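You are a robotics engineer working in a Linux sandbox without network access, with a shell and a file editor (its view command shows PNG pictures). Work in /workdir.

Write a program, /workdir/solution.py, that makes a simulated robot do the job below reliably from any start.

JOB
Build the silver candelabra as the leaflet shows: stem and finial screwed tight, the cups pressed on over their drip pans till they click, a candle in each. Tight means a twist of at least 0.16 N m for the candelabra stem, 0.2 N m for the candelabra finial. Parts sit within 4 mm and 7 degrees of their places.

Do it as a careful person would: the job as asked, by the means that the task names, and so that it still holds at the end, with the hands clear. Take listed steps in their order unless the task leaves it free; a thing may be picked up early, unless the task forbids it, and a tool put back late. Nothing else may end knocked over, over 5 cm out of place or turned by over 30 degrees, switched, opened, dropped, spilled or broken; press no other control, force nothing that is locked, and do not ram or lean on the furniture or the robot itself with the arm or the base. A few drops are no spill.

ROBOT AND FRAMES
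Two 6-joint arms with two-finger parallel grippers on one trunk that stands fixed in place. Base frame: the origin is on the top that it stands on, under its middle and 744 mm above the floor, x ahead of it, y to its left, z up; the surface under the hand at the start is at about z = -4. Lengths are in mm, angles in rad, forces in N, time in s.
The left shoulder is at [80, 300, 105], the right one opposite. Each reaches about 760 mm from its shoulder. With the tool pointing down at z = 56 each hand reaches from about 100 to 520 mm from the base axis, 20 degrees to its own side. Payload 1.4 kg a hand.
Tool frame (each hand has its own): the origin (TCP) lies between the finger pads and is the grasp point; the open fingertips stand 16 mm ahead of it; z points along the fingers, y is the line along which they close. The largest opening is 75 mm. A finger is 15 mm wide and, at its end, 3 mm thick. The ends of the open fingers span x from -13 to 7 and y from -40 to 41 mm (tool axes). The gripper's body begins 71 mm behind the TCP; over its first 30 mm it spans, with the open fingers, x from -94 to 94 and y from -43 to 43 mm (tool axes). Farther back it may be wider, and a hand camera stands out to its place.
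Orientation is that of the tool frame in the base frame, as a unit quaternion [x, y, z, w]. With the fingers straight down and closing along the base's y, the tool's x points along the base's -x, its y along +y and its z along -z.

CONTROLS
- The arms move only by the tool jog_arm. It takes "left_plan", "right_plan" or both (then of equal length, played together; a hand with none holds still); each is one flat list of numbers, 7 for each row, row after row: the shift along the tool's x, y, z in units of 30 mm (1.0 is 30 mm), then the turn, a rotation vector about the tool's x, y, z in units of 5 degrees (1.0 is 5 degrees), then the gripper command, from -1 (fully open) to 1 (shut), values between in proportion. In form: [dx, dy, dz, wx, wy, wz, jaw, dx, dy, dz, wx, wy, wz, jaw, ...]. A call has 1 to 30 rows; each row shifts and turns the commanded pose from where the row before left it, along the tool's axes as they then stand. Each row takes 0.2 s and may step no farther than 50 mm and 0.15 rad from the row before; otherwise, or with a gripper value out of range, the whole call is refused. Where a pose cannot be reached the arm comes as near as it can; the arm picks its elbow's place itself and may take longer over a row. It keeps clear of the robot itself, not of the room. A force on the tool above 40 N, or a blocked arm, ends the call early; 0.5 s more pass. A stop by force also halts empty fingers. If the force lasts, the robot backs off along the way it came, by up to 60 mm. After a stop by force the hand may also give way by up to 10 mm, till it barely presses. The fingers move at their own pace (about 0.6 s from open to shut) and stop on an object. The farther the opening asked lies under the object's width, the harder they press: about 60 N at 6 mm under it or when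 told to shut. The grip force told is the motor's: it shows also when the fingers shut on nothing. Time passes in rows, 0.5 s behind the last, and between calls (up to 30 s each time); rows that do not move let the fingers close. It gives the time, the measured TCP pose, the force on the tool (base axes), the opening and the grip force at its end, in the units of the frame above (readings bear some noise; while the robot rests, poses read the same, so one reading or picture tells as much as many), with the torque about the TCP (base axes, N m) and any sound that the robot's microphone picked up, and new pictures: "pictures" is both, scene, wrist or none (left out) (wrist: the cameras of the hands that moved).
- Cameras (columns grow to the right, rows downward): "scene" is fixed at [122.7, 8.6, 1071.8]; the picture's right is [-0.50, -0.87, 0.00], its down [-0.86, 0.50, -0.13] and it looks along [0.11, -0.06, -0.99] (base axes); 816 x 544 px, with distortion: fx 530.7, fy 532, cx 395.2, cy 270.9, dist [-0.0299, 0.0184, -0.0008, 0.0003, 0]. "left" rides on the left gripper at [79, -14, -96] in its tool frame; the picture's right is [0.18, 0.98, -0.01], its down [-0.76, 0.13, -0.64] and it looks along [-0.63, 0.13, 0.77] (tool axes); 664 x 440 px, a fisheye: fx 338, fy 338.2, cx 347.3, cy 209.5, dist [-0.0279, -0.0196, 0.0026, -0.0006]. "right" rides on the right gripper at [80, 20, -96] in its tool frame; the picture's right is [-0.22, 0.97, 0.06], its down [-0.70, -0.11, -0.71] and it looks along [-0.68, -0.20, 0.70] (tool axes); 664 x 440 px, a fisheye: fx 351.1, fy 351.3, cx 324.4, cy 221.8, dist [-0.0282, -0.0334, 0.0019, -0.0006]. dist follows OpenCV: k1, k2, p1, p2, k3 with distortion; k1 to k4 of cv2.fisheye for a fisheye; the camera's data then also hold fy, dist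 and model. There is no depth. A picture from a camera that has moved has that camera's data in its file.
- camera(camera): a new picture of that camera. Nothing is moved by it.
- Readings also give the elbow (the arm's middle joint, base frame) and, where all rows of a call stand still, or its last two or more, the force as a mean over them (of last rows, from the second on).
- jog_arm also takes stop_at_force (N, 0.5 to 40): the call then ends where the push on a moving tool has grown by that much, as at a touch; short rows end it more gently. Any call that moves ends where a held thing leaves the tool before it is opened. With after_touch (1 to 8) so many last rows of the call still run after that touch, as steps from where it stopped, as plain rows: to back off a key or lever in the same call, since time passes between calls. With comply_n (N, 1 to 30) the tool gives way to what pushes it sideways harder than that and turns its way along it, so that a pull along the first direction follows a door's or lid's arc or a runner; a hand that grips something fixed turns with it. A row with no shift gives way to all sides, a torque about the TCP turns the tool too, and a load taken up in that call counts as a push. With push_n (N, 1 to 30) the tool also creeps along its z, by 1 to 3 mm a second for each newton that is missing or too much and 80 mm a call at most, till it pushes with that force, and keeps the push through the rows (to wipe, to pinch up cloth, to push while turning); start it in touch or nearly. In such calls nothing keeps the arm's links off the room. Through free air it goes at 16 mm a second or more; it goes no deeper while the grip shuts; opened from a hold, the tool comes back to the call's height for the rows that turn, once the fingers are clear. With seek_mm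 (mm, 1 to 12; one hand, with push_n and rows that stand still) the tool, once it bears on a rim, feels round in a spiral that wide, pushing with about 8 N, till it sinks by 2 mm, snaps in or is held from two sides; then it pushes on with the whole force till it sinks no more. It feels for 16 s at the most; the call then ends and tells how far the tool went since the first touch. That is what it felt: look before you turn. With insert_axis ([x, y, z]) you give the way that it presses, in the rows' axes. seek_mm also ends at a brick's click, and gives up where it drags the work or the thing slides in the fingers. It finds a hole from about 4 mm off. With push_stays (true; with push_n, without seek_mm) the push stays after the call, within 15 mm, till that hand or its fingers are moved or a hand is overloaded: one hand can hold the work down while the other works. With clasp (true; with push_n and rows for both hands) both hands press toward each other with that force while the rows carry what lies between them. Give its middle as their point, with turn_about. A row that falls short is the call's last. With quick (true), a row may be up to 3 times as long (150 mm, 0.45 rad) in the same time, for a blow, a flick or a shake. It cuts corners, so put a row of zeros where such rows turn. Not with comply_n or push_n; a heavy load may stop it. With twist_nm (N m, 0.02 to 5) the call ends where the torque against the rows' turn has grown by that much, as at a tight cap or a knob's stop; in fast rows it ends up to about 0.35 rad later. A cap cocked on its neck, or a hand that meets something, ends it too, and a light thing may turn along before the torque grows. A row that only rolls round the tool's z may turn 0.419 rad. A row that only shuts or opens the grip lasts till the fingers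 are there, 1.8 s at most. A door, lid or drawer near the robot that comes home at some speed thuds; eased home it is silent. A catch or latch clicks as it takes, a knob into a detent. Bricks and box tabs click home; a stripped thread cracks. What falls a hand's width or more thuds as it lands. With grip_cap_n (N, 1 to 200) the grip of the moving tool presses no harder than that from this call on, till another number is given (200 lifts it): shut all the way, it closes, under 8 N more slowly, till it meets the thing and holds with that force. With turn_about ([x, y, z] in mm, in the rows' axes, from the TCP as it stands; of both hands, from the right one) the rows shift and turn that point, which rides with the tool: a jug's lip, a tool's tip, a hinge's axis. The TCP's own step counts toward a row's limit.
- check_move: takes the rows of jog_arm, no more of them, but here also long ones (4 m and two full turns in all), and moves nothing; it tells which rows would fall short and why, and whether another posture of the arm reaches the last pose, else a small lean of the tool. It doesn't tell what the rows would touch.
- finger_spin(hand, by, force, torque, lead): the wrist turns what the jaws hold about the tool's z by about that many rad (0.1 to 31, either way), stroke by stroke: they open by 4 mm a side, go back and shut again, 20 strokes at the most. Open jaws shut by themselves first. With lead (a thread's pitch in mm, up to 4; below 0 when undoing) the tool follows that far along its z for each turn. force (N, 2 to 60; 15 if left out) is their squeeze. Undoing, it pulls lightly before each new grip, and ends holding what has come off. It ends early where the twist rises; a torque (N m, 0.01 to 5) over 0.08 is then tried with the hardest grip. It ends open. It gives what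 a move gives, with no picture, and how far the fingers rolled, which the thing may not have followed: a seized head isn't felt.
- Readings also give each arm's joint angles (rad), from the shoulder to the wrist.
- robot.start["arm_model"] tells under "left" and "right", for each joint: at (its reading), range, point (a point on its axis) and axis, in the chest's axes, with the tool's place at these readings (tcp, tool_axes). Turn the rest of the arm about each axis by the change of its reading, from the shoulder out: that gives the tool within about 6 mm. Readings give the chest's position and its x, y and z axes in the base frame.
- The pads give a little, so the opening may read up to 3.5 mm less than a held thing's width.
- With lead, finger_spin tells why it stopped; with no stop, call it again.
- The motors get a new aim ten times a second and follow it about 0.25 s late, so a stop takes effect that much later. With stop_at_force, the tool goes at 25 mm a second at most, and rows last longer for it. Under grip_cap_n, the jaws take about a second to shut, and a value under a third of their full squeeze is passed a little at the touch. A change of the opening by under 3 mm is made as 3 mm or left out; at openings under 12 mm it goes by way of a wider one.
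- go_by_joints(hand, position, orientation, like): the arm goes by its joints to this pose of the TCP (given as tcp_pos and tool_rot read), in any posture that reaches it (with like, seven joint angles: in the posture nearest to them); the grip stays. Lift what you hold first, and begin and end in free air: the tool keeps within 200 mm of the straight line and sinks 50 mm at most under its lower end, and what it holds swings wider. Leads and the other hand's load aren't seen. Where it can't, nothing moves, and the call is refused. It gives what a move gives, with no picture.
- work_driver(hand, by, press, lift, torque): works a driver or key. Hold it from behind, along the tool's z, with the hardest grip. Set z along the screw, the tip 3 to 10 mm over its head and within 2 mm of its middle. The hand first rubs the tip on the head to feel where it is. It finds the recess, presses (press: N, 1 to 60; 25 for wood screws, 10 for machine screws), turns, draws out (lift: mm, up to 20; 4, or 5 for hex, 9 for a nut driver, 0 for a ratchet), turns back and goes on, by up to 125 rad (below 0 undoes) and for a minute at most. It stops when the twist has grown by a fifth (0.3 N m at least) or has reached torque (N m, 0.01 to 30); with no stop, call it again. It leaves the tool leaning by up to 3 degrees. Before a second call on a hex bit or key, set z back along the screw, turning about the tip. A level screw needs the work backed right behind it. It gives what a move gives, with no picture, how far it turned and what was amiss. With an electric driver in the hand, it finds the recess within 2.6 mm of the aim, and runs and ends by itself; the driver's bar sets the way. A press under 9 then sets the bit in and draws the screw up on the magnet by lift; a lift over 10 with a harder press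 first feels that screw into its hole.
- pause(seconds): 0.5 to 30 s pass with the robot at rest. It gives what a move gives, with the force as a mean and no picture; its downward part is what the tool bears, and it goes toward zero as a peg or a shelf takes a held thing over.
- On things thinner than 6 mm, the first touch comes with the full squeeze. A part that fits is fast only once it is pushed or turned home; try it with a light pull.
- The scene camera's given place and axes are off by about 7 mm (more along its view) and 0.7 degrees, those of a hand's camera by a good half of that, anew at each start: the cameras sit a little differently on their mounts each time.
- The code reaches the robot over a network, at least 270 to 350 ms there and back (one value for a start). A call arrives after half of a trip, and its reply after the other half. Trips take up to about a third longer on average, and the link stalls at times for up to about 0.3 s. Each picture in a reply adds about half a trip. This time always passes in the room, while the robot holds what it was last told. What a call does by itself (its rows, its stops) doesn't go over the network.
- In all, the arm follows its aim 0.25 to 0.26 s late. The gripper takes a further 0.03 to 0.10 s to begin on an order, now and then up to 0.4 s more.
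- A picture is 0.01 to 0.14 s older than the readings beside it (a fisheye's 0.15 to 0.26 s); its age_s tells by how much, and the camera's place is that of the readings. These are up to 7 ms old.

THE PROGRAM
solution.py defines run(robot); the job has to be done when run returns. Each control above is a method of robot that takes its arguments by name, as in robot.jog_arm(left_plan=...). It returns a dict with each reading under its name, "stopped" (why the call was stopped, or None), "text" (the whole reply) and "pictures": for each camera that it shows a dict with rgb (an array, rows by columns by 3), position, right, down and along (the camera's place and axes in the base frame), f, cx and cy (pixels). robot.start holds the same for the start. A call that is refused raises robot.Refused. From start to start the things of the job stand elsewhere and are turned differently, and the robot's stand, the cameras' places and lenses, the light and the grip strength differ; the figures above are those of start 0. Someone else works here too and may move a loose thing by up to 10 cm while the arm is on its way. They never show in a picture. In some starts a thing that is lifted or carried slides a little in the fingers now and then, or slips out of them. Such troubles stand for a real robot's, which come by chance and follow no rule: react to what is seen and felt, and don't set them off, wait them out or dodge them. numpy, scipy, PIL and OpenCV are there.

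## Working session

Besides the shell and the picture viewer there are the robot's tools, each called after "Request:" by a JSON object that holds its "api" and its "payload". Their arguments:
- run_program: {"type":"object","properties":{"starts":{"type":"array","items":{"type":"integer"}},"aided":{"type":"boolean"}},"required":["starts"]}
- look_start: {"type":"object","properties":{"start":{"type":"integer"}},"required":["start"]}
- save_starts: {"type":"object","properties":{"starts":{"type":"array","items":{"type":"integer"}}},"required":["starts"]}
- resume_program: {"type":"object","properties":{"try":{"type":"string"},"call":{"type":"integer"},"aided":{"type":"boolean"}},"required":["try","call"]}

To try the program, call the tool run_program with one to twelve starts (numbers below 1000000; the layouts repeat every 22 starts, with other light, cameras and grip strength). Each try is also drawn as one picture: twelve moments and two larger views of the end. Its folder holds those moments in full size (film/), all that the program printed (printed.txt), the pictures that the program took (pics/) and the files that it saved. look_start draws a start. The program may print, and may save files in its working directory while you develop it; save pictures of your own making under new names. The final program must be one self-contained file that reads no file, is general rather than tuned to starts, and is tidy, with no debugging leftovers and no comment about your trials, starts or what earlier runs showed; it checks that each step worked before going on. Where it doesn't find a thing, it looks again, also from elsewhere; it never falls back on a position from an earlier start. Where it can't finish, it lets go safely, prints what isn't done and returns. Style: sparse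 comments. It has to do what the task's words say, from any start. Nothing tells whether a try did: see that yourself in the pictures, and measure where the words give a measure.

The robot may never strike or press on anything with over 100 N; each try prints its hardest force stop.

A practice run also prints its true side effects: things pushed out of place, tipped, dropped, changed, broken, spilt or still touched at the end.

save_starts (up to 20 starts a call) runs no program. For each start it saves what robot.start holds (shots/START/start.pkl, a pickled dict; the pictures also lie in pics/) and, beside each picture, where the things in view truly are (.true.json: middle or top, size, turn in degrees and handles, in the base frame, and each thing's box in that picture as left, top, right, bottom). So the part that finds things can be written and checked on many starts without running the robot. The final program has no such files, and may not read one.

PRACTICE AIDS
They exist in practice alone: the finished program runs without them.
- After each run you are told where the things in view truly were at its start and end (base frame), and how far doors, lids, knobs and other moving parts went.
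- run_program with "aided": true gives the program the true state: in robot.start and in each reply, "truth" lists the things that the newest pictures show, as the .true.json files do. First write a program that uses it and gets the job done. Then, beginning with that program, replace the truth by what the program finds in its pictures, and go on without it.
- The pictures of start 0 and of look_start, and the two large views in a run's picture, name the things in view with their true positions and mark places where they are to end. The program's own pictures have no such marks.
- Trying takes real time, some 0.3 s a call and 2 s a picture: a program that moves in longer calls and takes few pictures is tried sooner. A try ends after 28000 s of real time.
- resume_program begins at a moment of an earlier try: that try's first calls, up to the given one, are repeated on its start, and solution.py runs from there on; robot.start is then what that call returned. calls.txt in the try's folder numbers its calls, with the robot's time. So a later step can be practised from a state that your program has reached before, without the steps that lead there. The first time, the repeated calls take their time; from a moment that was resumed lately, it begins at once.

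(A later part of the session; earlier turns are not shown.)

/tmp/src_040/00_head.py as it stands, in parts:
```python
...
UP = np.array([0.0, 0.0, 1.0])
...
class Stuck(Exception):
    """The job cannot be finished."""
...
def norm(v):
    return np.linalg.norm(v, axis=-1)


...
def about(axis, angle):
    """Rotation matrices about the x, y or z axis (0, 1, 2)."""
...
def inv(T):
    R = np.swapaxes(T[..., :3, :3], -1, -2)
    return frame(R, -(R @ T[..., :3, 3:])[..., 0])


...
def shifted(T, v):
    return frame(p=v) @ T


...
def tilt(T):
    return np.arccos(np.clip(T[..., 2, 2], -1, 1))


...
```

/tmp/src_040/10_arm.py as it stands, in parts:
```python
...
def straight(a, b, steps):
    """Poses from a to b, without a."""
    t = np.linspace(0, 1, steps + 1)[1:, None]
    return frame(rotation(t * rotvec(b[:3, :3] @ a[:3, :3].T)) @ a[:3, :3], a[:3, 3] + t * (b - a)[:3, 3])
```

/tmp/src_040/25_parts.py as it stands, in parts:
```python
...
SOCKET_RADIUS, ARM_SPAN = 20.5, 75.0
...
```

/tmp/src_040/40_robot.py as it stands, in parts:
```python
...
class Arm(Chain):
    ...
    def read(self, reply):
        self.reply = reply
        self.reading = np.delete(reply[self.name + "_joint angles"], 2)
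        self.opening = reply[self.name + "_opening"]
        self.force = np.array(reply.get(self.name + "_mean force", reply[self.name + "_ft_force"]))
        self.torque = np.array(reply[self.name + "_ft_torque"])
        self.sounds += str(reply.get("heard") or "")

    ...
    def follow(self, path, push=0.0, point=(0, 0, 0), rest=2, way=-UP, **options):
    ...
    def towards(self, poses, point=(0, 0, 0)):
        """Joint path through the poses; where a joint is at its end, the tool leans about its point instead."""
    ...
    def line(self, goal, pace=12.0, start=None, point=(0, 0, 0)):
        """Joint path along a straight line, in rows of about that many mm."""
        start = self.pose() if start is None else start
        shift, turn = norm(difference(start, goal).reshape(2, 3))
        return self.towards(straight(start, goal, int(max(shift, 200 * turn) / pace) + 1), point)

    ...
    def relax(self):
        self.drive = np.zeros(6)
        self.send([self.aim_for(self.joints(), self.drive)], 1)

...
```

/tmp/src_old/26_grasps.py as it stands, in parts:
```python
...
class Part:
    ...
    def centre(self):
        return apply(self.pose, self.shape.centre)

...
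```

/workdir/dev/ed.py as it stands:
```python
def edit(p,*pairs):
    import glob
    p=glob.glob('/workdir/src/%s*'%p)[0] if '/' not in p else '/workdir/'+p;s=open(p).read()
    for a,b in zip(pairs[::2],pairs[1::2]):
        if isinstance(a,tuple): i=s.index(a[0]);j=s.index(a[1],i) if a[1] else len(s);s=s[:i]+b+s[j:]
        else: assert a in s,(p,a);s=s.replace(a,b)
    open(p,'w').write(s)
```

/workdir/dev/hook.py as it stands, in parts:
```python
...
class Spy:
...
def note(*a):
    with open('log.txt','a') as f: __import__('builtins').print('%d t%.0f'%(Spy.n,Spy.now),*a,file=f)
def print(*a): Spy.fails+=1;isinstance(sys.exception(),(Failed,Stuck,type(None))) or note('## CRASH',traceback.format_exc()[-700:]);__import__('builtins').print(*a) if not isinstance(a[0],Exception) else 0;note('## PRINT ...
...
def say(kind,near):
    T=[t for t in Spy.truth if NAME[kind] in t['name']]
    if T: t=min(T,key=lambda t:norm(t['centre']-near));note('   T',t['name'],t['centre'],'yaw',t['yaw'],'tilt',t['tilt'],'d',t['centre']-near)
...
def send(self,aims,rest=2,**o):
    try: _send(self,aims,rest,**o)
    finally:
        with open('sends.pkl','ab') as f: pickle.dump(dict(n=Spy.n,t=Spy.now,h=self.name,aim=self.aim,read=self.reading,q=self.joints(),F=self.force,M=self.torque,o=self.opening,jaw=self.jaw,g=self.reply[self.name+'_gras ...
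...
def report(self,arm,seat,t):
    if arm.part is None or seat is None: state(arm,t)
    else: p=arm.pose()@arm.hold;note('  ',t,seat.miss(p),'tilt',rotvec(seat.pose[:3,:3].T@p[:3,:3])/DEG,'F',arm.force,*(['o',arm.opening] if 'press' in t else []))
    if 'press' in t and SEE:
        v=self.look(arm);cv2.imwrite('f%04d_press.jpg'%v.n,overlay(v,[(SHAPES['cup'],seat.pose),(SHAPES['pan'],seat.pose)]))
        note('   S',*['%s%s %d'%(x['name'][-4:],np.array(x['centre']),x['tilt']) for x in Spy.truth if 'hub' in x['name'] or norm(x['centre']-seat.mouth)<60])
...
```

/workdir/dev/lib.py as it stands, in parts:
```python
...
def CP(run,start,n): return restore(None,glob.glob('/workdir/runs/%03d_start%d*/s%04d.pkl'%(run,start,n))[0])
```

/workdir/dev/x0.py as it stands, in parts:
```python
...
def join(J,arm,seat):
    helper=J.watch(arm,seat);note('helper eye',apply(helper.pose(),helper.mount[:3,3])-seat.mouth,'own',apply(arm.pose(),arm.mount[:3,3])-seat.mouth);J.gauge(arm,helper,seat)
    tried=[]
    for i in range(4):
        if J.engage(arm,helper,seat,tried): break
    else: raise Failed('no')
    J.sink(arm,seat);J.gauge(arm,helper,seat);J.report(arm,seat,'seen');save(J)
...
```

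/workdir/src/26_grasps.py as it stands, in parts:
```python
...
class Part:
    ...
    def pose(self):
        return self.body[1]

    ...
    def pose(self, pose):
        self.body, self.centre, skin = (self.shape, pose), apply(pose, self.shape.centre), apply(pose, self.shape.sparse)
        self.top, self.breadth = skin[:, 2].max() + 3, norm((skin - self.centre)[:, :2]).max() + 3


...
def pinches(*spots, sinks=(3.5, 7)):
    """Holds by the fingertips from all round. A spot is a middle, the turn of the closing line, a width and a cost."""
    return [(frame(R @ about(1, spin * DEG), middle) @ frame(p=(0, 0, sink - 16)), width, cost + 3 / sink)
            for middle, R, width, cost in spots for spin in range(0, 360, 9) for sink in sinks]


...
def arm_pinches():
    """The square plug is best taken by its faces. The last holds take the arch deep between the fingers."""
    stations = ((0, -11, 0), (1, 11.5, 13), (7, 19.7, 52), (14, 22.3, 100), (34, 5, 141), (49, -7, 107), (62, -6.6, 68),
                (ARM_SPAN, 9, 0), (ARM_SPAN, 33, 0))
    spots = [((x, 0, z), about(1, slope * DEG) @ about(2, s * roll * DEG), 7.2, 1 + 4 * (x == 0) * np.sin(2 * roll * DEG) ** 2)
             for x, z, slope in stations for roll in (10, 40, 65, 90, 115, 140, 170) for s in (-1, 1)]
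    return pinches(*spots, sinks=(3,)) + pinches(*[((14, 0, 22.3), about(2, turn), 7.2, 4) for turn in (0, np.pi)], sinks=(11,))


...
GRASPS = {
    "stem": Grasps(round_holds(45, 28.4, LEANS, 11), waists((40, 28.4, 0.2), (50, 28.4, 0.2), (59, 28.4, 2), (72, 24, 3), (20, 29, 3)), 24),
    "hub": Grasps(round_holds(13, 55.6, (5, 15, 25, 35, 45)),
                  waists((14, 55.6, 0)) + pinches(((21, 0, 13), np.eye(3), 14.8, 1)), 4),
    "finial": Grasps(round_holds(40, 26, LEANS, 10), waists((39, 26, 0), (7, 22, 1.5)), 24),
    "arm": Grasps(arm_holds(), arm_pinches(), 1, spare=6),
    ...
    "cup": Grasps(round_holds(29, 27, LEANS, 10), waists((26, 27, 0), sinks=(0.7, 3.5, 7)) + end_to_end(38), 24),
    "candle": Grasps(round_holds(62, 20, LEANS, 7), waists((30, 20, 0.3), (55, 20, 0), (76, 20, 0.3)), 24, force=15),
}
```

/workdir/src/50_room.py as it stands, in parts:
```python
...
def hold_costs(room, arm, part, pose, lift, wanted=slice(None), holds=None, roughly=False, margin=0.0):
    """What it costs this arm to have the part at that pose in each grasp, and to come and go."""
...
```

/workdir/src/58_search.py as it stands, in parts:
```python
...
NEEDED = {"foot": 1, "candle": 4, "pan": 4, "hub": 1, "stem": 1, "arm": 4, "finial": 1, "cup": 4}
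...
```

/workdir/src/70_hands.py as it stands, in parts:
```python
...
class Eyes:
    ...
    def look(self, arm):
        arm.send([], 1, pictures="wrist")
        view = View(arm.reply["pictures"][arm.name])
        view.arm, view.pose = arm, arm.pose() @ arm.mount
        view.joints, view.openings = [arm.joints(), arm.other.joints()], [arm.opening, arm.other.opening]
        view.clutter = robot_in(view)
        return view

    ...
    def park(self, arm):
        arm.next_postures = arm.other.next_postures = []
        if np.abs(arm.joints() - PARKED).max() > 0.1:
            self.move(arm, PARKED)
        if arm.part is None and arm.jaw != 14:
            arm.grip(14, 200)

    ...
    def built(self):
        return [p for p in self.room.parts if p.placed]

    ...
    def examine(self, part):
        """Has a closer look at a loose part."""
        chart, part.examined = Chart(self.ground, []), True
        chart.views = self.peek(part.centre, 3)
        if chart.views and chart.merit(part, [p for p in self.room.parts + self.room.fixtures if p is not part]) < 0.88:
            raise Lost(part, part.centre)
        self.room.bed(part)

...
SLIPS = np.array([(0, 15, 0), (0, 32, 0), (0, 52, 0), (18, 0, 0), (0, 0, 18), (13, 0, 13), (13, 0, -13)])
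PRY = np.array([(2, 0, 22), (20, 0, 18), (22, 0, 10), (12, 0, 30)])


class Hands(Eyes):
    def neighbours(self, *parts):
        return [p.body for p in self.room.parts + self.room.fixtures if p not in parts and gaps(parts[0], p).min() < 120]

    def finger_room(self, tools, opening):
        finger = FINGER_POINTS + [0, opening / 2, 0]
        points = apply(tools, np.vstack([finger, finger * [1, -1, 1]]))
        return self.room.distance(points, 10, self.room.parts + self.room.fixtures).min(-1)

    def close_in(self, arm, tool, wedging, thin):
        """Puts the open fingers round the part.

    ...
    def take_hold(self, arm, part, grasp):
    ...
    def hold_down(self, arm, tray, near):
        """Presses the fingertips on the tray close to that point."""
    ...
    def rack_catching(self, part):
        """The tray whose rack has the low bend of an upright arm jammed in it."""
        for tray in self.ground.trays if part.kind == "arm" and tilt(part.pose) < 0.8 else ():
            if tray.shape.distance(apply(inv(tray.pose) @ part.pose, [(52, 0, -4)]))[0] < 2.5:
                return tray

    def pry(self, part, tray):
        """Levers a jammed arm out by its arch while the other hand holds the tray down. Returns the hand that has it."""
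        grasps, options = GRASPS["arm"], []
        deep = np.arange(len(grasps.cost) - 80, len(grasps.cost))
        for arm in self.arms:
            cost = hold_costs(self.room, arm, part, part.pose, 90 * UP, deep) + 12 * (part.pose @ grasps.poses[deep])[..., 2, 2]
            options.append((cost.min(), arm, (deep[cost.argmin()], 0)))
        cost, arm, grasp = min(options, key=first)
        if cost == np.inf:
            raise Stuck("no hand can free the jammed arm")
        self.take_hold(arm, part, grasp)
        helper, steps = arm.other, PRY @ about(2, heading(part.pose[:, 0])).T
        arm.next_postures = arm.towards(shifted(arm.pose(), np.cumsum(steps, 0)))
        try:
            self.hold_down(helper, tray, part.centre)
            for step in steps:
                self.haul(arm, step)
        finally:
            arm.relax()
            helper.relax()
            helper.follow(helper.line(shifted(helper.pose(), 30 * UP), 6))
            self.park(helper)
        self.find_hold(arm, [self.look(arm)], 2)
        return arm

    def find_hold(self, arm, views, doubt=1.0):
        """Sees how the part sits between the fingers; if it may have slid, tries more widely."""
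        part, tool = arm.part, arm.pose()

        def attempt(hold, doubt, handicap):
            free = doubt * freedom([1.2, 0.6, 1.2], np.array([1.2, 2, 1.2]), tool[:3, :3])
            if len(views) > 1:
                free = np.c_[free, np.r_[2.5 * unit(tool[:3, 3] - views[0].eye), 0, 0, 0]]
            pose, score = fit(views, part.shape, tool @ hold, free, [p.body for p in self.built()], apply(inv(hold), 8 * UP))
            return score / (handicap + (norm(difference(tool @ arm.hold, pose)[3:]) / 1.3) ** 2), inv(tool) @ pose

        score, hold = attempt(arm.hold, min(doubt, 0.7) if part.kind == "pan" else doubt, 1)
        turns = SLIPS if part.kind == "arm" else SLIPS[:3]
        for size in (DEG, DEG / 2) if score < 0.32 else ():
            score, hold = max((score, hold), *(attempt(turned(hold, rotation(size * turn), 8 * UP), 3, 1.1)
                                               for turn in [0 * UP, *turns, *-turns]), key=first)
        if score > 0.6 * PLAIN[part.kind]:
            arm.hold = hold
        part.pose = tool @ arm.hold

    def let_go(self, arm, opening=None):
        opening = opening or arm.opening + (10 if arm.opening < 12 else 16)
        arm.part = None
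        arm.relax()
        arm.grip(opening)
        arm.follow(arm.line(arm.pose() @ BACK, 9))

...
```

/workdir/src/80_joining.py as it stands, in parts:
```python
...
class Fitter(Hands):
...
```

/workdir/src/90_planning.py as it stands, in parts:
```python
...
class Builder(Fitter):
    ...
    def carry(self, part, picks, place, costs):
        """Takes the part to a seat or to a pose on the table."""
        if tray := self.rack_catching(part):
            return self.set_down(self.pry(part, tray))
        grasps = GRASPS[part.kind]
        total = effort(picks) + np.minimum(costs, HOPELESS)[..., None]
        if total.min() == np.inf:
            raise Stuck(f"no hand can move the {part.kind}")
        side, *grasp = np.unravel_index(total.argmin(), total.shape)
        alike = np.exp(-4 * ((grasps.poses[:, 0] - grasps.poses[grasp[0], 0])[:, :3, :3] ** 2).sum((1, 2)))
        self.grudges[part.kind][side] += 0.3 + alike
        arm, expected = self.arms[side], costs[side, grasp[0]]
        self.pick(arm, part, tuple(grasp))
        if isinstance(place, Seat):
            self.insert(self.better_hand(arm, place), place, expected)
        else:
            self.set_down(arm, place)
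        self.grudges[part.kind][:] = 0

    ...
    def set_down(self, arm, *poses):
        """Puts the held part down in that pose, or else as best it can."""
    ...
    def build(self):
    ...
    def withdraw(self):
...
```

```bash
cd /workdir && cat src/80_joining.py; grep -h explored runs/041_start{125,147,169,191}/log.txt; sed -n '120,$p' dev/hook.py
```

```text
# ---------------------------------------------------------------- putting parts together

# For each kind: where it sits on its host, how deep it goes in, how far above its place
# it comes to rest by itself, the height of its lower end, and whether that end is a peg.
JOINTS = {"stem": ((0, 0, 34), 13.5, 5.5, 0, False),
          "hub": ((0, 0, 85), 18.7, 0, 0, False),
          "finial": ((0, 0, 22), 12.5, 7.5, 0, False),
          "arm": ((SOCKET_RADIUS, 0, 22), 19.8, 0, -19.8, True),
          "pan": ((ARM_SPAN, 0, 23.5), 16.2, 0, 0, False),
          "cup": ((ARM_SPAN, 0, 25.8), 13.9, 2, 0, False),
          "candle": ((0, 0, 20), 18, 0, 0, True)}
HOVER, PITCH, DROOP, HARDEST_PRESS = 22.0, 1.25, 2.2 * DEG, 32
TIGHT = {"stem": 0.16, "finial": 0.2}


class Seat:
    def __init__(self, kind, host, turn=0.0):
        place, self.depth, self.proud, end, self.peg = JOINTS[kind]
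        self.kind, self.host, self.tip = kind, host, end * UP
        self.offset = frame(about(2, turn)) @ frame(p=place)
        self.catch = 9 if kind == "pan" else min(3.5, (self.depth - self.proud) / 2)

    @property
    def pose(self):
        return self.host.pose @ self.offset

    @property
    def mouth(self):
        return apply(self.pose, self.tip + self.depth * UP)

    @property
    def lift(self):
        """Where the part waits before it goes in; the arms keep away from the finial."""
        return self.pose[:3, :3] @ [8 * (self.kind == "arm"), 0, self.depth + HOVER + 12 * (self.kind == "hub")]

    def ghost(self):
        part = Part(self.kind, self.pose)
        part.seat, part.placed = self, True
        return part

    def miss(self, pose):
        """Where the part's lower end is, seen from where it belongs."""
        return apply(inv(self.pose) @ pose, self.tip) - self.tip

    def holds(self, pose):
        miss, askew = self.miss(pose), tilt(inv(self.pose) @ pose)
        return norm(miss[:2]) < 3 and miss[2] < self.proud + 3 and askew < (6 + self.proud) * DEG

    def take(self, part):
        """Books the part as placed, in the nearest pose that it can have here."""
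        own = inv(self.pose) @ part.pose
        if self.kind == "arm":
            own = frame(about(2, heading(apply(own, (ARM_SPAN, 0, 15)))) @ about(1, DROOP))
        else:
            own = frame(about(2, heading(own[:, 0])), np.clip(own[2, 3], 0, self.proud) * UP)
        part.placed, part.seat, part.pose = True, self, self.pose @ own


class Fitter(Hands):
    turned_back = 0.0

    def awkwardness(self, arm, seat, tools):
        """The cost of tool poses whose camera does not see the joint well, or that cannot press a cup home."""
        shape, tools = tools.shape[:-2], tools.reshape(-1, 4, 4)
        eyes, others = apply(tools, arm.mount[:3, 3]) + seat.depth * UP, [p for p in self.built() if p.top > seat.mouth[2] + 8]
        gap = self.room.sight(seat.mouth, eyes, [p for p in others if p is not seat.host and p.seat is not seat])
        cost = np.clip((6 - gap) / 3, 0, 3) + 3 * np.maximum(-unit(eyes - seat.mouth)[:, 2] - 0.1, 0)
        for k, q in enumerate(arm.inverse(tools)) if seat.kind == "cup" else ():
            if play(q) > 0:
                aim = arm.aim_for(q, np.zeros(6), -HARDEST_PRESS * UP)
                unfit = not np.abs(arm.inverse(arm.forward(aim)) - aim).max() < 1e-3
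                cost[k] += min(crowding(elbow_room(arm, aim[None], 27)[0]), 5) + 5 * unfit + 20 * max(-play(aim), 0) + 3 * norm((aim - q)[4:])
        return cost.reshape(shape)

    def anchor(self, views, seat, doubt=1.0, others=()):
        """Corrects where the views' hands are thought to be by where they see the seat. Returns the views that see it."""
        built = self.built()
        near = [p for p in built if p is seat.host or p.shape.distance(apply(inv(p.pose), [seat.mouth]))[0] < 20]
        groups = [[p, *self.resting_on(p)] for p in built if p.kind == "arm"]

        def match(views, group, free, centre, start=np.eye(4)):
            hiding = [*others, *(p.body for p in built if p not in group)]
            return fit(views, [p.body for p in group], start, free, hiding, centre, thin=1 + len(group) // 4)

        def align(view, group, shift, point, yaw=0.0):
            free = np.c_[freedom([shift, shift, shift / 2], 0.3, between(UP, unit(point - view.eye))), freedom(0, [0, 0, yaw])]
            change, score = match([view], group, free, point)
            if score > 0.12:
                view.pose = shifted(view.pose, point - apply(change, point))
                view.arm.correct(point - apply(change, point))
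            return score

        def swivel(group, starts):
            middle, free = group[0].pose[:3, 3], freedom(0.8, [0.4, 0.4, 2.5])
            tries = [match(views, group, free, middle, turned(np.eye(4), about(2, start * DEG), middle)) for start in starts]
            score, turn = max((score / (1 + abs(start) / 60), heading(change[:, 0])) for start, (change, score) in zip(starts, tries))
            return turned(np.eye(4), about(2, turn * (abs(turn) > DEG and score > 0.14)), middle)

        for view in views:
            align(view, built, 3 * doubt, np.r_[built[0].pose[:2, 3], seat.mouth[2]], 2.5 * bool(groups))
        if groups:
            self.shift_all(swivel(built, [0]))
        for group in groups:
            if seat.host in group:
                change = swivel(group, [0, -6, 6])
                for part in group:
                    part.pose = change @ part.pose
        return [view for view in views if align(view, near, 1.5, seat.mouth) > 0.14]

    def shift_all(self, change):
        self.turned_back += heading(change[:, 0])
        for part in self.built():
            part.pose = change @ part.pose

    def refit(self, views, free):
        """Finds the whole candelabra again after it may have shifted."""
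        built = self.built()
        change, score = fit(views, [p.body for p in built], np.eye(4), free, centre=built[0].pose[:3, 3])
        self.shift_all(change)
        return score

    def watch(self, arm, seat, watched):
        """Brings the other hand's camera to where it sees the joint from a new side."""
        helper, focus = arm.other, seat.mouth
        tool = seat.pose @ frame(p=seat.depth * UP) @ inv(arm.hold)
        own = unit(apply(tool, arm.mount[:3, 3]) - focus)
        seated = seat.pose @ inv(arm.hold)
        arm.next_postures = [q for q in arm.inverse(np.array([seated, seated @ BACK])) if play(q) > -0.5]

        def rate(eyes):
            way = unit(eyes - focus)
            stale = sum(np.maximum(0.7 - norm(way - old), 0) for old in watched)
            return norm(eyes - focus) / 150 + 4 * (way @ own) ** 4 + 4 * (way[:, 2] - 0.5) ** 2 + 3 * stale

        Q, eyes, cost = (a[:60] for a in self.room.viewpoints(helper, focus, rate))
        if not len(Q):
            return None
        points = np.vstack([apply(tool @ arm.hold, arm.part.shape.sparse), apply(seat.host.pose, seat.host.shape.sparse)])
        weights = np.exp(-norm(points - focus) / 20)
        bodies = [*hand_bodies(tool, arm.opening), (Balls(*arm_balls(arm, arm.joints())), np.eye(4)),
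                  *(p.body for p in self.built() if p is not seat.host)]
        hidden = [np.average(concealed(points, eye, bodies + hand_bodies(helper.forward(q), helper.opening), 3),
                             weights=weights) for q, eye in zip(Q, eyes)]
        for k in np.argsort(cost + 8 * np.array(hidden))[:3]:
            with contextlib.suppress(Blocked):
                self.move(helper, Q[k])
                watched.append(unit(eyes[k] - focus))
                return helper

    def gauge(self, arm, helper, seat, doubt=1.0):
        """Measures the held part against its seat."""
        views = [self.look(a) for a in (arm, helper) if a]
        seeing = self.anchor(views, seat, doubt, [(arm.part.shape, arm.pose() @ arm.hold)])
        if not seeing:
            raise Lost(seat.host, seat.host.centre)
        self.find_hold(arm, views if views[-1] in seeing else views[:1], doubt)

    def engage(self, arm, helper, seat, tried):
        """Lands the part tilted a little short of the mouth and slides it till its edge catches."""
        def tool(aside, height, leaning):
            where = seat.tip + aside + (seat.depth + height) * UP
            lean = rotation(np.cross(UP, way) * (7 if seat.peg else -7) * DEG * leaning)
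            return seat.pose @ frame(lean, where) @ frame(p=-seat.tip) @ inv(arm.hold)

        def tip():
            return apply(arm.hold, seat.tip)

        def here():
            return seat.miss(arm.pose() @ arm.hold) - seat.depth * UP

        def go(path, push):
            arm.follow(arm.towards(path, tip()), push, tip(), rest=1)

        ways = []
        for turn in (-45, 45, 0, -90, 90) if seat.kind == "arm" else range(0, 360, 45):
            way = about(2, turn * DEG)[:, 0]
            Q = arm.inverse(np.array([tool(-3 * way, 4, 1), tool(4 * way, -5, 1)]))
            cost = strain(Q).max()
            if cost < 99:
                cost += crowding(self.room.clearance(arm, Q, arm.opening, self.built()).min() - 0.5)
            ways.append((cost + sum((way @ old + 0.2) ** 2 for old in tried) + len(ways) / 100, way))
        way = min(ways, key=first)[1]
        tried.append(way)

        short, push = -(2.2 + 0.3 * len(tried)), 1.3 + 0.5 * len(tried)
        for height in (24, 3.5) if seat.kind == "hub" and len(tried) == 1 else (3.5,):
            start = tool(short * way * (seat.kind != "hub"), height, 1)
            path = arm.line(start, 5, point=tip())
            arm.follow(path)
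            arm.learn(path[-1])
            arm.trim(start, tip(), (2, 2, 2, 3, 3, 3), 2)
        self.gauge(arm, helper, seat, 0.6)
        arm.trim(tool(short * way, 3, 1), tip())
        self.report(arm, seat, "start")
        for depth in (2, 4, 6):
            go([tool(short * way, h, 1) for h in np.linspace(here()[2], -depth, 5)[1:]], [0, 0, 0.5, 1.2])
            if here()[2] < 0.7:
                break
        self.report(arm, seat, "landed")
        level = min(1 - depth, here()[2])
        for steps in (np.linspace(short, 1.5, 5), (2.5, 3.5), (4.5, 5.5), (6.5, 7.5)):
            if here()[2] < -max(seat.catch, 3.5) or here() @ way > 1 + len(tried) / 2:
                break
            go([tool(s * way, level, 1) for s in steps], push)
            self.report(arm, seat, "slid")
        aside, height = here() * [1, 1, 0], here()[2]
        aside *= min(1, 3 / norm(aside))
        go([tool(aside + 2 * (1 - t) * way, height - 1 - 3 * t, 1 - t) for t in np.linspace(0, 1, 7)[1:]], push + 0.2)
        self.report(arm, seat, "upright")
        return here()[2] < -min(2.8, seat.catch) and norm(here()[:2]) < 9

    def sink(self, arm, seat, push):
        """Pushes the engaged part down, rocking it where it sticks. Returns how high it stays."""
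        rocking, miss = 0, seat.miss(arm.pose() @ arm.hold)
        for _ in range(12):
            before = miss[2]
            step = np.clip(before - seat.proud + 1, 1, 3 if rocking else 7)
            self.rock(arm, seat.pose @ frame(p=miss), seat.tip, step, 2 * rocking, push + rocking)
            self.report(arm, seat, f"sink {rocking}")
            miss = seat.miss(arm.pose() @ arm.hold)
            rocking = 0 if miss[2] < before - 1.2 else rocking + 1
            if miss[2] < -4 or norm(miss[:2]) > 7 or rocking > 2 * (miss[2] > seat.proud + 1.5 and seat.kind != "pan"):
                break
        return miss[2]

    def clicked(self):
        """Tells if there has been a click since the last asking."""
        sounds = "".join(arm.sounds for arm in self.arms)
        for arm in self.arms:
            arm.sounds = ""
        return "snap" in sounds or "click" in sounds

    def send_home(self, arm, helper, seat):
        """Pushes the engaged part down and tells if it is in."""
        for push in (3, 5):
            felt = self.sink(arm, seat, push)
            self.gauge(arm, helper, seat)
            self.report(arm, seat, "seen")
            miss, askew = seat.miss(arm.part.pose), tilt(inv(seat.pose) @ arm.part.pose)
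            leeway, height = 5.5 if seat.peg else 6.5 if seat.kind == "cup" else 11, (felt + 2 * miss[2]) / 3
            if askew > 15 * DEG or norm(miss[:2]) > leeway or miss[2] < -leeway or height > seat.depth - seat.catch:
                return False
            if height < seat.proud + 2.5:
                break
        return height < (seat.depth + seat.proud) / 2

    def insert(self, arm, seat, expected):
        """Brings the held part to its seat, puts it in and lets go."""
        part, tried, watched = arm.part, [], []

        def check_hold(cost):
            if cost > min(expected + 4 + 3 * part.moves, 25):
                raise Failed(f"the {part.kind} sits badly in the fingers")

        arm.correct(-arm.correction)
        check_hold(self.turn_for(arm, seat.pose, seat.lift, functools.partial(self.awkwardness, arm, seat)))
        self.reach(arm, shifted(seat.pose, seat.lift) @ inv(arm.hold))
        helper = self.watch(arm, seat, watched)
        self.clicked()
        self.gauge(arm, helper, seat)
        for _ in range(6):
            check_hold(hold_costs(self.room, arm, part, seat.pose, seat.lift, holds=inv(arm.hold)[None, None]).min() - 2)
            if self.engage(arm, helper, seat, tried) and self.send_home(arm, helper, seat):
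                if part.kind != "cup":
                    break
                part.fast, helper = self.clicked() or self.press(arm, seat), None
                if part.fast or part.tries > 1:
                    break
            arm.follow(arm.line(shifted(arm.pose(), (seat.depth + 6 - seat.miss(arm.pose() @ arm.hold)[2]) * UP), 4), rest=0)
            if helper is None or len(tried) % 2 == 0:
                helper = self.watch(arm, seat, watched)
                self.gauge(arm, helper, seat)
        else:
            raise Failed(f"the {part.kind} does not go in")
        self.let_go(arm)
        self.check_seat(part, seat, [self.look(a) for a in (arm, helper) if a])

    def check_seat(self, part, seat, views):
        """Sees how the part has come to sit."""
        part.placed, part.pose = False, seat.pose @ frame(p=(not part.fast) * seat.proud * UP)
        views = self.anchor(views, seat, 1, [part.body]) or views
        pose, score = fit(views, *part.body, freedom([0.7, 0.7, 3], [2.5, 2.5, 3]), self.neighbours(part), seat.tip)
        sight = unit(part.centre - views[0].eye) * (len(views) == 1)
        part.pose = shifted(pose, -np.clip((pose - part.pose)[:3, 3] @ sight, -2.5, 2.5) * sight)
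        if score < 0.7 * PLAIN[part.kind]:
            raise Lost(part, part.centre)
        if not (part.fast or seat.holds(part.pose)):
            raise Failed(f"the {part.kind} does not sit right")
        seat.take(part)

    def grip_for_turning(self, part):
        """The arm, the grasp, the widest range of headings through which it can turn the part, and the one to come and go in."""
        grasps, options = GRASPS[part.kind], []
        for arm, k in itertools.product(self.arms, range(grasps.proper.sum())):
            turns, opening = heading(part.centre - arm.base) - np.arange(-180, 180, 5) * DEG, grasps.width[k] + 14
            tools = frame(about(2, turns), part.seat.pose[:3, 3] + 3 * UP) @ grasps.poses[k, 0]
            Q, away = arm.inverse(tools), arm.inverse(tools @ BACK)
            good = strain(Q) < 0.6
            if good.any():
                good[good] = self.room.clearance(arm, Q[good], opening) > 1
            for run, in ndimage.find_objects(ndimage.label(good)[0]):
                span = np.arange(run.start, run.stop)[max(0, (run.stop - run.start - 36) // 2):][:36]
                doors = span[strain(away[span]) < 3]
                if len(span) > 5 and len(doors):
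                    cost = strain(away[doors]) + crowding(self.room.clearance(arm, away[doors], opening)) + abs(doors - span.mean()) / 20
                    worth = len(span) - 4 * grasps.cost[k] - 3 * cost.min() - 6 * part.tries * self.room.rng.random()
                    options.append((worth, arm, k, turns[span[:-1]], turns[doors[cost.argmin()]]))
        part.tries += 1
        if not options:
            raise Stuck(f"no hand can turn the {part.kind}")
        return max(options, key=first)[1:]

    def approach(self, arm, tool, seat):
        """Brings the empty hand to a pose near the seat, and finds the seat from there."""
        self.park(arm.other)
        self.reach(arm, tool)
        if not self.anchor([self.look(arm)], seat):
            raise Lost(seat.host, seat.host.centre)

    def screw(self, part):
        """Turns the part stroke by stroke till it is snug, then slowly till the twist is enough."""
        arm, k, turns, door = self.grip_for_turning(part)
        grasps, seat, half = GRASPS[part.kind], part.seat, len(turns) // 2
        height, now, snug, twists = np.clip(seat.miss(part.pose)[2], 0, 8), door, False, []

        def tool(turn):
            return frame(about(2, turn), seat.pose[:3, 3] + height * UP) @ grasps.poses[k, 0]

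        def swing(start, end, push=0.0, rest=0, **options):
            arm.follow(arm.rows_through(arm.inverse(tool(np.linspace(start, end, 14)))), push, rest=rest, **options)

        arm.jaw = grasps.width[k] + 14
        self.approach(arm, tool(now) @ BACK, seat)
        arm.follow(arm.line(tool(now), 10), rest=0)
        for _ in range(int(10 * 2 * np.pi / np.ptp(turns)) + 5):
            stroke = turns[max(0, half - 4):half + 5] if snug else turns
            swing(now, stroke[0])
            arm.settle()
            arm.grip(0, 200)
            if abs(arm.opening - grasps.width[k]) > 4:
                self.let_go(arm, grasps.width[k] + 20)
                raise Lost(part, part.centre)
            if snug:
                felt = [0]
                for start, end in zip(stroke, stroke[1:]):
                    if np.mean(felt[-2:]) < 0.42:
                        swing(start, end, rest=1)
                        felt.append(arm.torque[2])
                twists.append(np.max(np.add(felt[1:], felt[:-1])) / 2)
                snug = twists[-1] > 0.15
                self.report(arm, seat, f"felt {felt}")
            else:
                try:
                    swing(turns[0], turns[-1], 1.5, twist_nm=min(0.22 + 0.04 * len(twists), 0.34))
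                    snug = arm.torque[2] > 0.25
                except Blocked:
                    snug = "torque" in (arm.reply["stopped"] or "")
            now = turns[np.argmin(norm(arm.inverse(tool(turns)) - arm.joints()))]
            self.report(arm, seat, f"stroke {(stroke[0] - now) / DEG:.0f}")
            height = max(0, height - (stroke[0] - now) / (2 * np.pi) * PITCH) * (not snug)
            arm.grip(grasps.width[k] + 14)
            if not arm.aim_known:
                arm.settle()
            part.fast = bool(twists) and twists[-1] > max(TIGHT[part.kind] + 0.06, 0.44 - 0.06 * len(twists))
            if part.fast:
                break
        swing(now, door)
        arm.follow(arm.line(tool(door) @ BACK, 10))
        part.pose, view = seat.pose, self.look(arm)
        self.refit([view], freedom([3, 3, 0], [0, 0, 10 * (part.kind == "finial")]))
        self.check_seat(part, seat, [view])
        part.fast &= seat.miss(part.pose)[2] < 0.6 * seat.proud
        if not part.fast:
            raise Failed(f"the {part.kind} is not tight")
        part.pose, self.turned_back = seat.pose, 0.0

    def drag(self, site):
        """Slides the foot over the table by its stem."""
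        (foot, stem), options = self.built(), []
        shift = (site - foot.centre) * [1, 1, 0]
        for arm in self.arms:
            cost = sum(hold_costs(self.room, arm, stem, shifted(stem.pose, t * shift), 50 * unit(shift), GRASPS["stem"].proper)
                       for t in (0, 0.5, 1))
            options.append((cost.min(), arm, np.unravel_index(cost.argmin(), cost.shape)))
        cost, arm, grasp = min(options, key=first)
        if cost == np.inf:
            raise Failed("no hand can shift the foot")
        self.take_hold(arm, stem, grasp)
        start, stem.fast = arm.pose(), False
        with contextlib.suppress(Failed):
            self.haul(arm, shift)
        self.shift_all(frame(p=difference(start, arm.pose())[:3] * [1, 1, 0]))
        self.let_go(arm, arm.width + 30)

    def press(self, arm, seat):
        """Pushes the held cup down ever harder. Tells if it clicked."""
        self.park(arm.other)
        pose, force, done = seat.pose @ frame(p=seat.miss(arm.pose() @ arm.hold)), 4, False
        arm.part.tries += 1
        try:
            while not done and force < HARDEST_PRESS and arm.opening > arm.width - 3:
                self.rock(arm, pose @ frame(p=(0.08 * force, 0, -0.17 * force)), seat.tip, 1, 2 * (force > 10), (force, force + 4))
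                force, done = force + 4, self.clicked()
                self.report(arm, seat, f"press {force}")
            self.rock(arm, pose, seat.tip, 0, 0, (force, force / 2))
            self.rock(arm, pose, seat.tip, 0, 0, (force / 2, 1))
        except Blocked:
            arm.settle()
        return done or self.clicked()

    def press_again(self, cup):
        grasps, seat, options = GRASPS["cup"], cup.seat, []
        for arm in self.arms:
            cost = hold_costs(self.room, arm, cup, cup.pose, 0 * UP, grasps.proper)
            cost += self.awkwardness(arm, seat, cup.pose @ grasps.poses[grasps.proper]) + cup.tries * self.room.rng.random(cost.shape)
            options.append((cost.min(), arm, np.unravel_index(cost.argmin(), cost.shape)))
        cost, arm, grasp = min(options, key=first)
        if cost == np.inf:
            raise Stuck("no hand can press the cup")
        self.take_hold(arm, cup, grasp)
        cup.fast = self.press(arm, seat)
        self.let_go(arm)
        self.check_seat(cup, seat, [self.look(arm)])
103 t226 # explored {} table -5.3
103 t227 # explored {} table -5.2
103 t224 # explored {} table -4.7
103 t226 # explored {} table -5.1
def run(robot):
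    robot=Spy(robot)
    if STOP: wrapm(Builder,'next_kind',after=lambda r,s:STOP(r,s) and (_ for _ in ()).throw(SystemExit))
    if RESUME:
        B,pending=restore(robot,'/workdir/runs/'+RESUME);Spy.n=int(RESUME[-8:-4]);Builder.explore=lambda s:None;Builder.__init__=lambda s,r:s.__dict__.update(B.__dict__);_nk=Builder.next_kind
        def nk(s): Builder.next_kind=_nk;getattr(s,pending[0])(*pending[1:]);return s.next_kind()
        if pending: Builder.next_kind=nk
    try: _run(robot)
    except SystemExit: pass
    except Exception: note('## CRASH',traceback.format_exc()[-900:])
    note('# end real %.0f busy %.0f cpu %.0f mem %d'%(time.time()-Spy.t0,Spy.busy,time.process_time(),resource.getrusage(0).ru_maxrss/1000))
```

```bash
cd /workdir && cat > /tmp/e.py <<'EOF'
exec(open('/workdir/dev/ed.py').read())
edit('70',"PRY = np.array([(2, 0, 22), (20, 0, 18), (22, 0, 10), (12, 0, 30)])\n","",
"[(52, 0, -4)]))[0] < 2.5:","[(54, 0, -8)]))[0] < 1.5:",
('    def pry(self, part, tray):','    def find_hold(self'),'''    def pry(self, part, tray):
        """Pulls steadily at a jammed arm while the other hand holds the tray down. Returns the hand that has got it out."""
        grasps, options = GRASPS["arm"], []
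        for arm in self.arms:
            cost = hold_costs(self.room, arm, part, part.pose, 70 * UP, DEEP) + 12 * (part.pose @ grasps.poses[DEEP])[..., 2, 2]
            options.append((cost.min(), arm, (DEEP[cost.argmin()], 0)))
        cost, arm, grasp = min(options, key=first)
        self.pulls += 1
        if cost == np.inf or self.pulls > 10:
            raise Stuck("an arm is jammed in its rack")
        self.take_hold(arm, part, grasp)
        helper, start = arm.other, arm.pose()
        arm.next_postures = arm.towards(shifted(start, np.outer([35, 70], UP)))
        try:
            self.hold_down(helper, tray, start[:3, 3])
            arm.follow(arm.towards(straight(start, shifted(start, 16 * UP), 10)), -np.arange(1, 11))
            for _ in range(11):
                if arm.pose()[2, 3] > start[2, 3] + 24:
                    arm.follow(arm.line(shifted(start, 55 * UP), 5))
                    break
                arm.send([], 120)
                self.report(arm, None, f"haul {arm.pose()[2, 3] - start[2, 3]:.1f}")
        finally:
            if arm.pose()[2, 3] < start[2, 3] + 38:
                arm.follow(arm.line(start, 3))
                self.let_go(arm)
            helper.relax()
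            helper.follow(helper.line(shifted(helper.pose(), 30 * UP), 6))
            self.park(helper)
        if arm.part is not None:
            self.find_hold(arm, [self.look(arm)], 2)
            return arm

''','class Hands(Eyes):\n','class Hands(Eyes):\n    pulls = 0\n\n')
edit('26','''pinches(*[((14, 0, 22.3), about(2, turn), 7.2, 4) for turn in (0, np.pi)], sinks=(11,))''',
'''pinches(*[(spot, about(2, turn), width, 4) for spot, width in (((ARM_SPAN, 0, 22), 21.8), ((14, 0, 22.3), 7.2)) for turn in (0, np.pi)], sinks=(11,))''',
'''24, force=15),
}
''','''24, force=15),
}
DEEP = np.arange(-80, 0)
''')
edit('90','''            return self.set_down(self.pry(part, tray))
''','''            return (arm := self.pry(part, tray)) and self.set_down(arm)
''',
('def run(robot):',None),'''def run(robot):
    builder = Builder(robot)
    try:
        builder.build()
    except Exception as error:
        print(f"Stopped, as {error}.")
    builder.withdraw()
    done = [p.kind for p in builder.built() if p.fast or p.kind not in ("stem", "finial", "cup")]
    left = [f"{count - done.count(kind)} {kind}" for kind, count in NEEDED.items() if done.count(kind) < count]
    print(f"Not done: {', '.join(left)}." if left else "The candelabra is built.")
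''')
EOF
python3 /tmp/e.py; grep -n "def straight" -A6 src/00_head.py
cat > dev/xp.py <<'EOF'
# layout 15 ride-along: pry first
_mr=Builder.make_room;_ws=Builder.weigh_site
def mr(s,kind):
    global DEEP
    DEEP=np.arange(-80,0)-80*(s.room.table<-5.0)
    for p in s.room.parts:
        if p.kind=='arm' and not p.placed and norm(p.centre-[442,205,35])<20 and norm(s.built()[0].centre[:2]-[368,-191])<30:
            if not p.examined and not s.pulls: s.examine(p);return True
            if s.rack_catching(p) or s.pulls and tilt(p.pose)<.8:
                a=s.pry(p,min(s.ground.trays,key=lambda t:norm(t.centre-p.centre)));a and s.set_down(a);return True
    return _mr(s,kind)
Builder.make_room=mr
_rep=Fitter.report
def rep(s,arm,seat,t):
    _rep(s,arm,seat,t)
    if 'haul' in t and arm.part.kind=='arm' and Spy.n%2==0:
        s.look(arm);say('arm',arm.part.centre);note('   B',*[(x['centre'],x['yaw'],x['tilt']) for x in Spy.truth if 'board a' in x['name']])
Fitter.report=rep
STOP=lambda k,B:Spy.fails>=7 or Spy.now>4300
EOF
sh dev/build.sh xr xp; cat dev/mock.py | head -70
```

```text
# kinematic mock: python3 dev/mock.py [-v] S...
exec(open('/workdir/dev/lib.py').read());exec(open('/workdir/dev/wl.py').read())
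VERB='-v' in sys.argv
class M:
    class Refused(Exception): pass
    def __init__(s):
        s.start=pickle.load(open('/workdir/shots/0/start.pkl','rb'));s.r=dict(s.start,stopped=None);s.c={h:Chain(h) for h in SIDE};s.w=0;s.strokes=0
        for h in SIDE: s.start[h+'_joint angles']=s.r[h+'_joint angles']=np.insert(PARKED,2,0)
    def jog_arm(s,**k):
        for h,c in s.c.items():
            T=c.forward(np.delete(s.r[h+'_joint angles'],2))
            for r in np.reshape(k.get(h+'_plan',[]),(-1,7)):
                assert norm(r[:3])<=5/3 and norm(r[3:6])<=1.718,r
                T=T@frame(rotation(r[3:6]*5*DEG),r[:3]*30);s.r[h+'_opening']=37.5*(1-r[6]) or s.w;s.r['time']+=.2
            s.r[h+'_joint angles']=np.insert(c.inverse(T),2,0)
        s.r['time']+=.85;s.r['left_ft_torque']=s.r['right_ft_torque']=[0,0,.5]
        return dict(s.r,heard='')
    def go_by_joints(s,**k): s.r['time']+=1;return dict(s.r)
FRICTION*=0;SLACK*=0;FLEX*=0;STIFFNESS*=1e6
def fit(v,g,p,*a,**k): return p,.5
Eyes.look=lambda s,a:type('V',(),dict(arm=a,pose=a.pose()@a.mount,eye=(a.pose()@a.mount)[:3,3]))()
Ground.register=lambda s,v:v;Chart.merit=lambda *a:2;Eyes.explore=lambda s:None;Fitter.report=lambda *a:None
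O=[]
def wrapm(cls,name,before):
    f=getattr(cls,name)
    def g(*a,**k): before(*a,**k);return f(*a,**k)
    setattr(cls,name,g)
def carry(s,part,picks,place,costs):
    if sum(o[:2]==part.kind[:2] for o in O)>11: raise Stuck('loop')
    t=effort(picks)+np.minimum(costs,40)[...,None];a,k,j=np.unravel_index(t.argmin(),t.shape);G=GRASPS[part.kind];rb.w=G.width[k];seat=isinstance(place,Seat)
    if VERB: print(part.kind,part.centre,'lr'[a],k,'pick %.1f place %.1f'%(picks[a,k,j],costs[a,k]),'seat' if seat else 'table',(place.pose if seat else place)[:3,3],'lean %.0f'%(180-tilt(G.poses[k,0])/DEG),'cpu %.0f'%(time.time()-t0),flush=True)
    if VERB and picks[a,k,j]>3.5: why1(s.room,s.arms[a],part,part.pose,lift_for(part)*UP,k,j)
    if VERB and costs[a,k]>3.5 and part.kind=='arm': why1(s.room,s.arms[a],part,*((place.pose,place.lift) if seat else (place,30*UP)),k,0)
    O.append(part.kind[:2]+'lr'[a].upper()+'^'*part.placed+('' if seat else '_')+('[%.0f,%.0f]'%(picks[a,k,j],costs[a,k]) if max(picks[a,k,j],costs[a,k])>3.5 else ''))
wrapm(Builder,'carry',carry);wrapm(Builder,'drag',lambda s,p:(O.append('drag%s'%p.round()),setattr(rb,'w',28.4)));Eyes.find_again=lambda *a:0;wrapm(Builder,'screw',lambda s,p:setattr(rb,'w',GRASPS[p.kind].width[0]))
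_pd=Hands.put_down
def pd(s,a,pose):
    p=a.part;_pd(s,a,pose);low=min(apply(p.pose,p.shape.sparse),key=lambda x:x[2])
    if p not in s.room.parts: s.room.parts.append(p)
    if p.kind in('arm','pan'):
        n=np.array([0,np.sign(pose[2,1]),0]) if p.kind=='arm' else UP*np.sign(pose[2,2])
        if pose[2,:3]@n<.9:
            O.append('T%.0f'%(np.arccos(pose[2,:3]@n)/DEG));n=unit(n+.17*UP);p.pose=turned(p.pose,between(pose[:3,:3]@n,UP),low);p.pose=shifted(lying(p.shape,p.pose[:3,:3]),[*p.centre[:2],s.room.table])
Hands.put_down=pd
_m=Hands.meeting
def meeting(s,a,g):
    t=time.time();r=_m(s,a,g);O.append('M%.0f'%r[0])
    if r[2]:
        G=GRASPS[a.part.kind];T=a.hold@G.poses[r[2]];rb.w=G.width[r[2][0]]
        if VERB: print('   meet',a.forward(r[1])[:3,3],r[2],'goal %.1f pass %.1f ang %.0f cpu %.1f'%(g[r[2][0]],passing_cost(a,np.eye(4),T,a.opening),tilt(T)/DEG,time.time()-t))
    return r
Hands.meeting=meeting;wrapm(Hands,'hand_over',lambda *a:O.append('H'))
def rec(s,t):
    O.append('!(%s)'%t)
    if VERB: import traceback;print(*[f.name for f in traceback.extract_tb(t.__traceback__)])
    if sum(o[0]=='!' for o in O)>3: raise Stuck('mock')
wrapm(Builder,'recover',rec)
_e=Fitter.engage
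def engage(s,a,h,seat,t): _e(s,a,h,seat,t);a.follow(a.line(seat.pose@inv(a.hold)));return True
Fitter.engage=engage;Fitter.sink=lambda *a:0
_w=Fitter.watch
def watch(*a):
    h=_w(*a)
    if not h: O.append('nohelper')
    return h
Fitter.watch=watch
_g=Fitter.grip_for_turning
def gft(*a): r=_g(*a);O.append('%s%.0f'%(r[0].name[0],np.ptp(r[2])/DEG));return r
Fitter.grip_for_turning=gft
_p=Fitter.press
```

```bash
cd /workdir && export OMP_NUM_THREADS=1; (timeout 500 python3 dev/mock.py 17 > /tmp/m17.txt 2>&1 &) ; cat > /tmp/t.py <<'EOF'
exec(open('/workdir/dev/lib.py').read())
B=CP(41,147,112)[0]
p=min(B.room.parts,key=lambda p:norm(p.centre-[442,205,35]));tray=B.rack_catching(p);print(tray and tray.kind, (inv(tray.pose)@p.pose)[:3].round(1))
G=GRASPS['arm']
for D in (np.arange(-80,0),np.arange(-160,-80)):
  for a in B.arms:
    c=hold_costs(B.room,a,p,p.pose,70*UP,D);t=c+12*(p.pose@G.poses[D])[...,2,2];k=t.argmin();print(a.name,c[k],t[k],G.width[D[k]],(p.pose@G.poses[D[k],0])[:3].round(2).tolist())
EOF
python3 /tmp/t.py; timeout 400 python3 dev/mock.py 18 2>&1 | tail -3 | cut -c1-600; cat /tmp/m17.txt | tail -3 | cut -c1-600
```

```text
arm tray [[ 1.  -0.   0.  40.9]
 [ 0.   1.   0.  92. ]
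 [-0.  -0.   1.  30.9]]
left [0.] [-11.91] 7.2 [[-0.99, -0.09, 0.12, 416.38], [-0.09, 1.0, -0.02, 203.31], [-0.12, -0.03, -0.99, 52.35]]
right [33.42] [27.57] 7.2 [[-0.48, -0.09, 0.87, 412.63], [-0.07, 1.0, 0.06, 202.91], [-0.87, -0.03, -0.49, 49.83]]
left [0.] [-11.54] 21.8 [[-0.96, -0.09, 0.27, 476.33], [-0.09, 1.0, -0.0, 208.52], [-0.27, -0.03, -0.96, 49.55]]
right [inf] [inf] 21.8 [[1.0, -0.09, 0.04, 477.52], [0.09, 1.0, 0.03, 208.34], [-0.04, -0.03, 1.0, 39.74]]
18 cpu220 t1233 stR r170 drag[ 338. -223.   25.] r170 huR fiL_ fiR r135 arL arL[0,4] arR arR paR paR paR paR cuR p61 cuR p56 cuR_ cuR p72 cuR_ cuR p66 caR caR caR caR
17 cpu163 t1285 stR r170 drag[ 422. -237.   22.] r170 arR_ huR fiR r135 arR arR arR_ arL[4,6] M5 H arL[1,9] M11 H paR paR paR paR cuR p66 cuR p57 cuR p61 cuR_ cuR p38 caR caR caR caR
```

```bash
cd /workdir && grep -h '# end' runs/040_*/log.txt; free -m; df -h . | tail -1; tail -3 solution.py
```

```text
1089 t2643 # end real 3822 busy 3168 cpu 387 mem 376
1163 t2753 # end real 4058 busy 3439 cpu 365 mem 377
1344 t3115 # end real 4492 busy 3798 cpu 416 mem 381
1271 t3023 # end real 4101 busy 3464 cpu 412 mem 404
1226 t2905 # end real 4449 busy 3806 cpu 390 mem 370
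1054 t2476 # end real 3651 busy 3028 cpu 349 mem 369
299 t700 # end real 1001 busy 545 cpu 179 mem 371
1017 t2347 # end real 2969 busy 2285 cpu 360 mem 376
1125 t2650 # end real 3937 busy 3310 cpu 362 mem 384
               total        used        free      shared  buff/cache   available
Mem:            3984         410        3445          13         416        3573
Swap:              0           0           0
/dev/vda        252G   16G   66G  20% /
        s.look(arm);say('arm',arm.part.centre);note('   B',*[(x['centre'],x['yaw'],x['tilt']) for x in Spy.truth if 'board a' in x['name']])
Fitter.report=rep
STOP=lambda k,B:Spy.fails>=7 or Spy.now>4300
```

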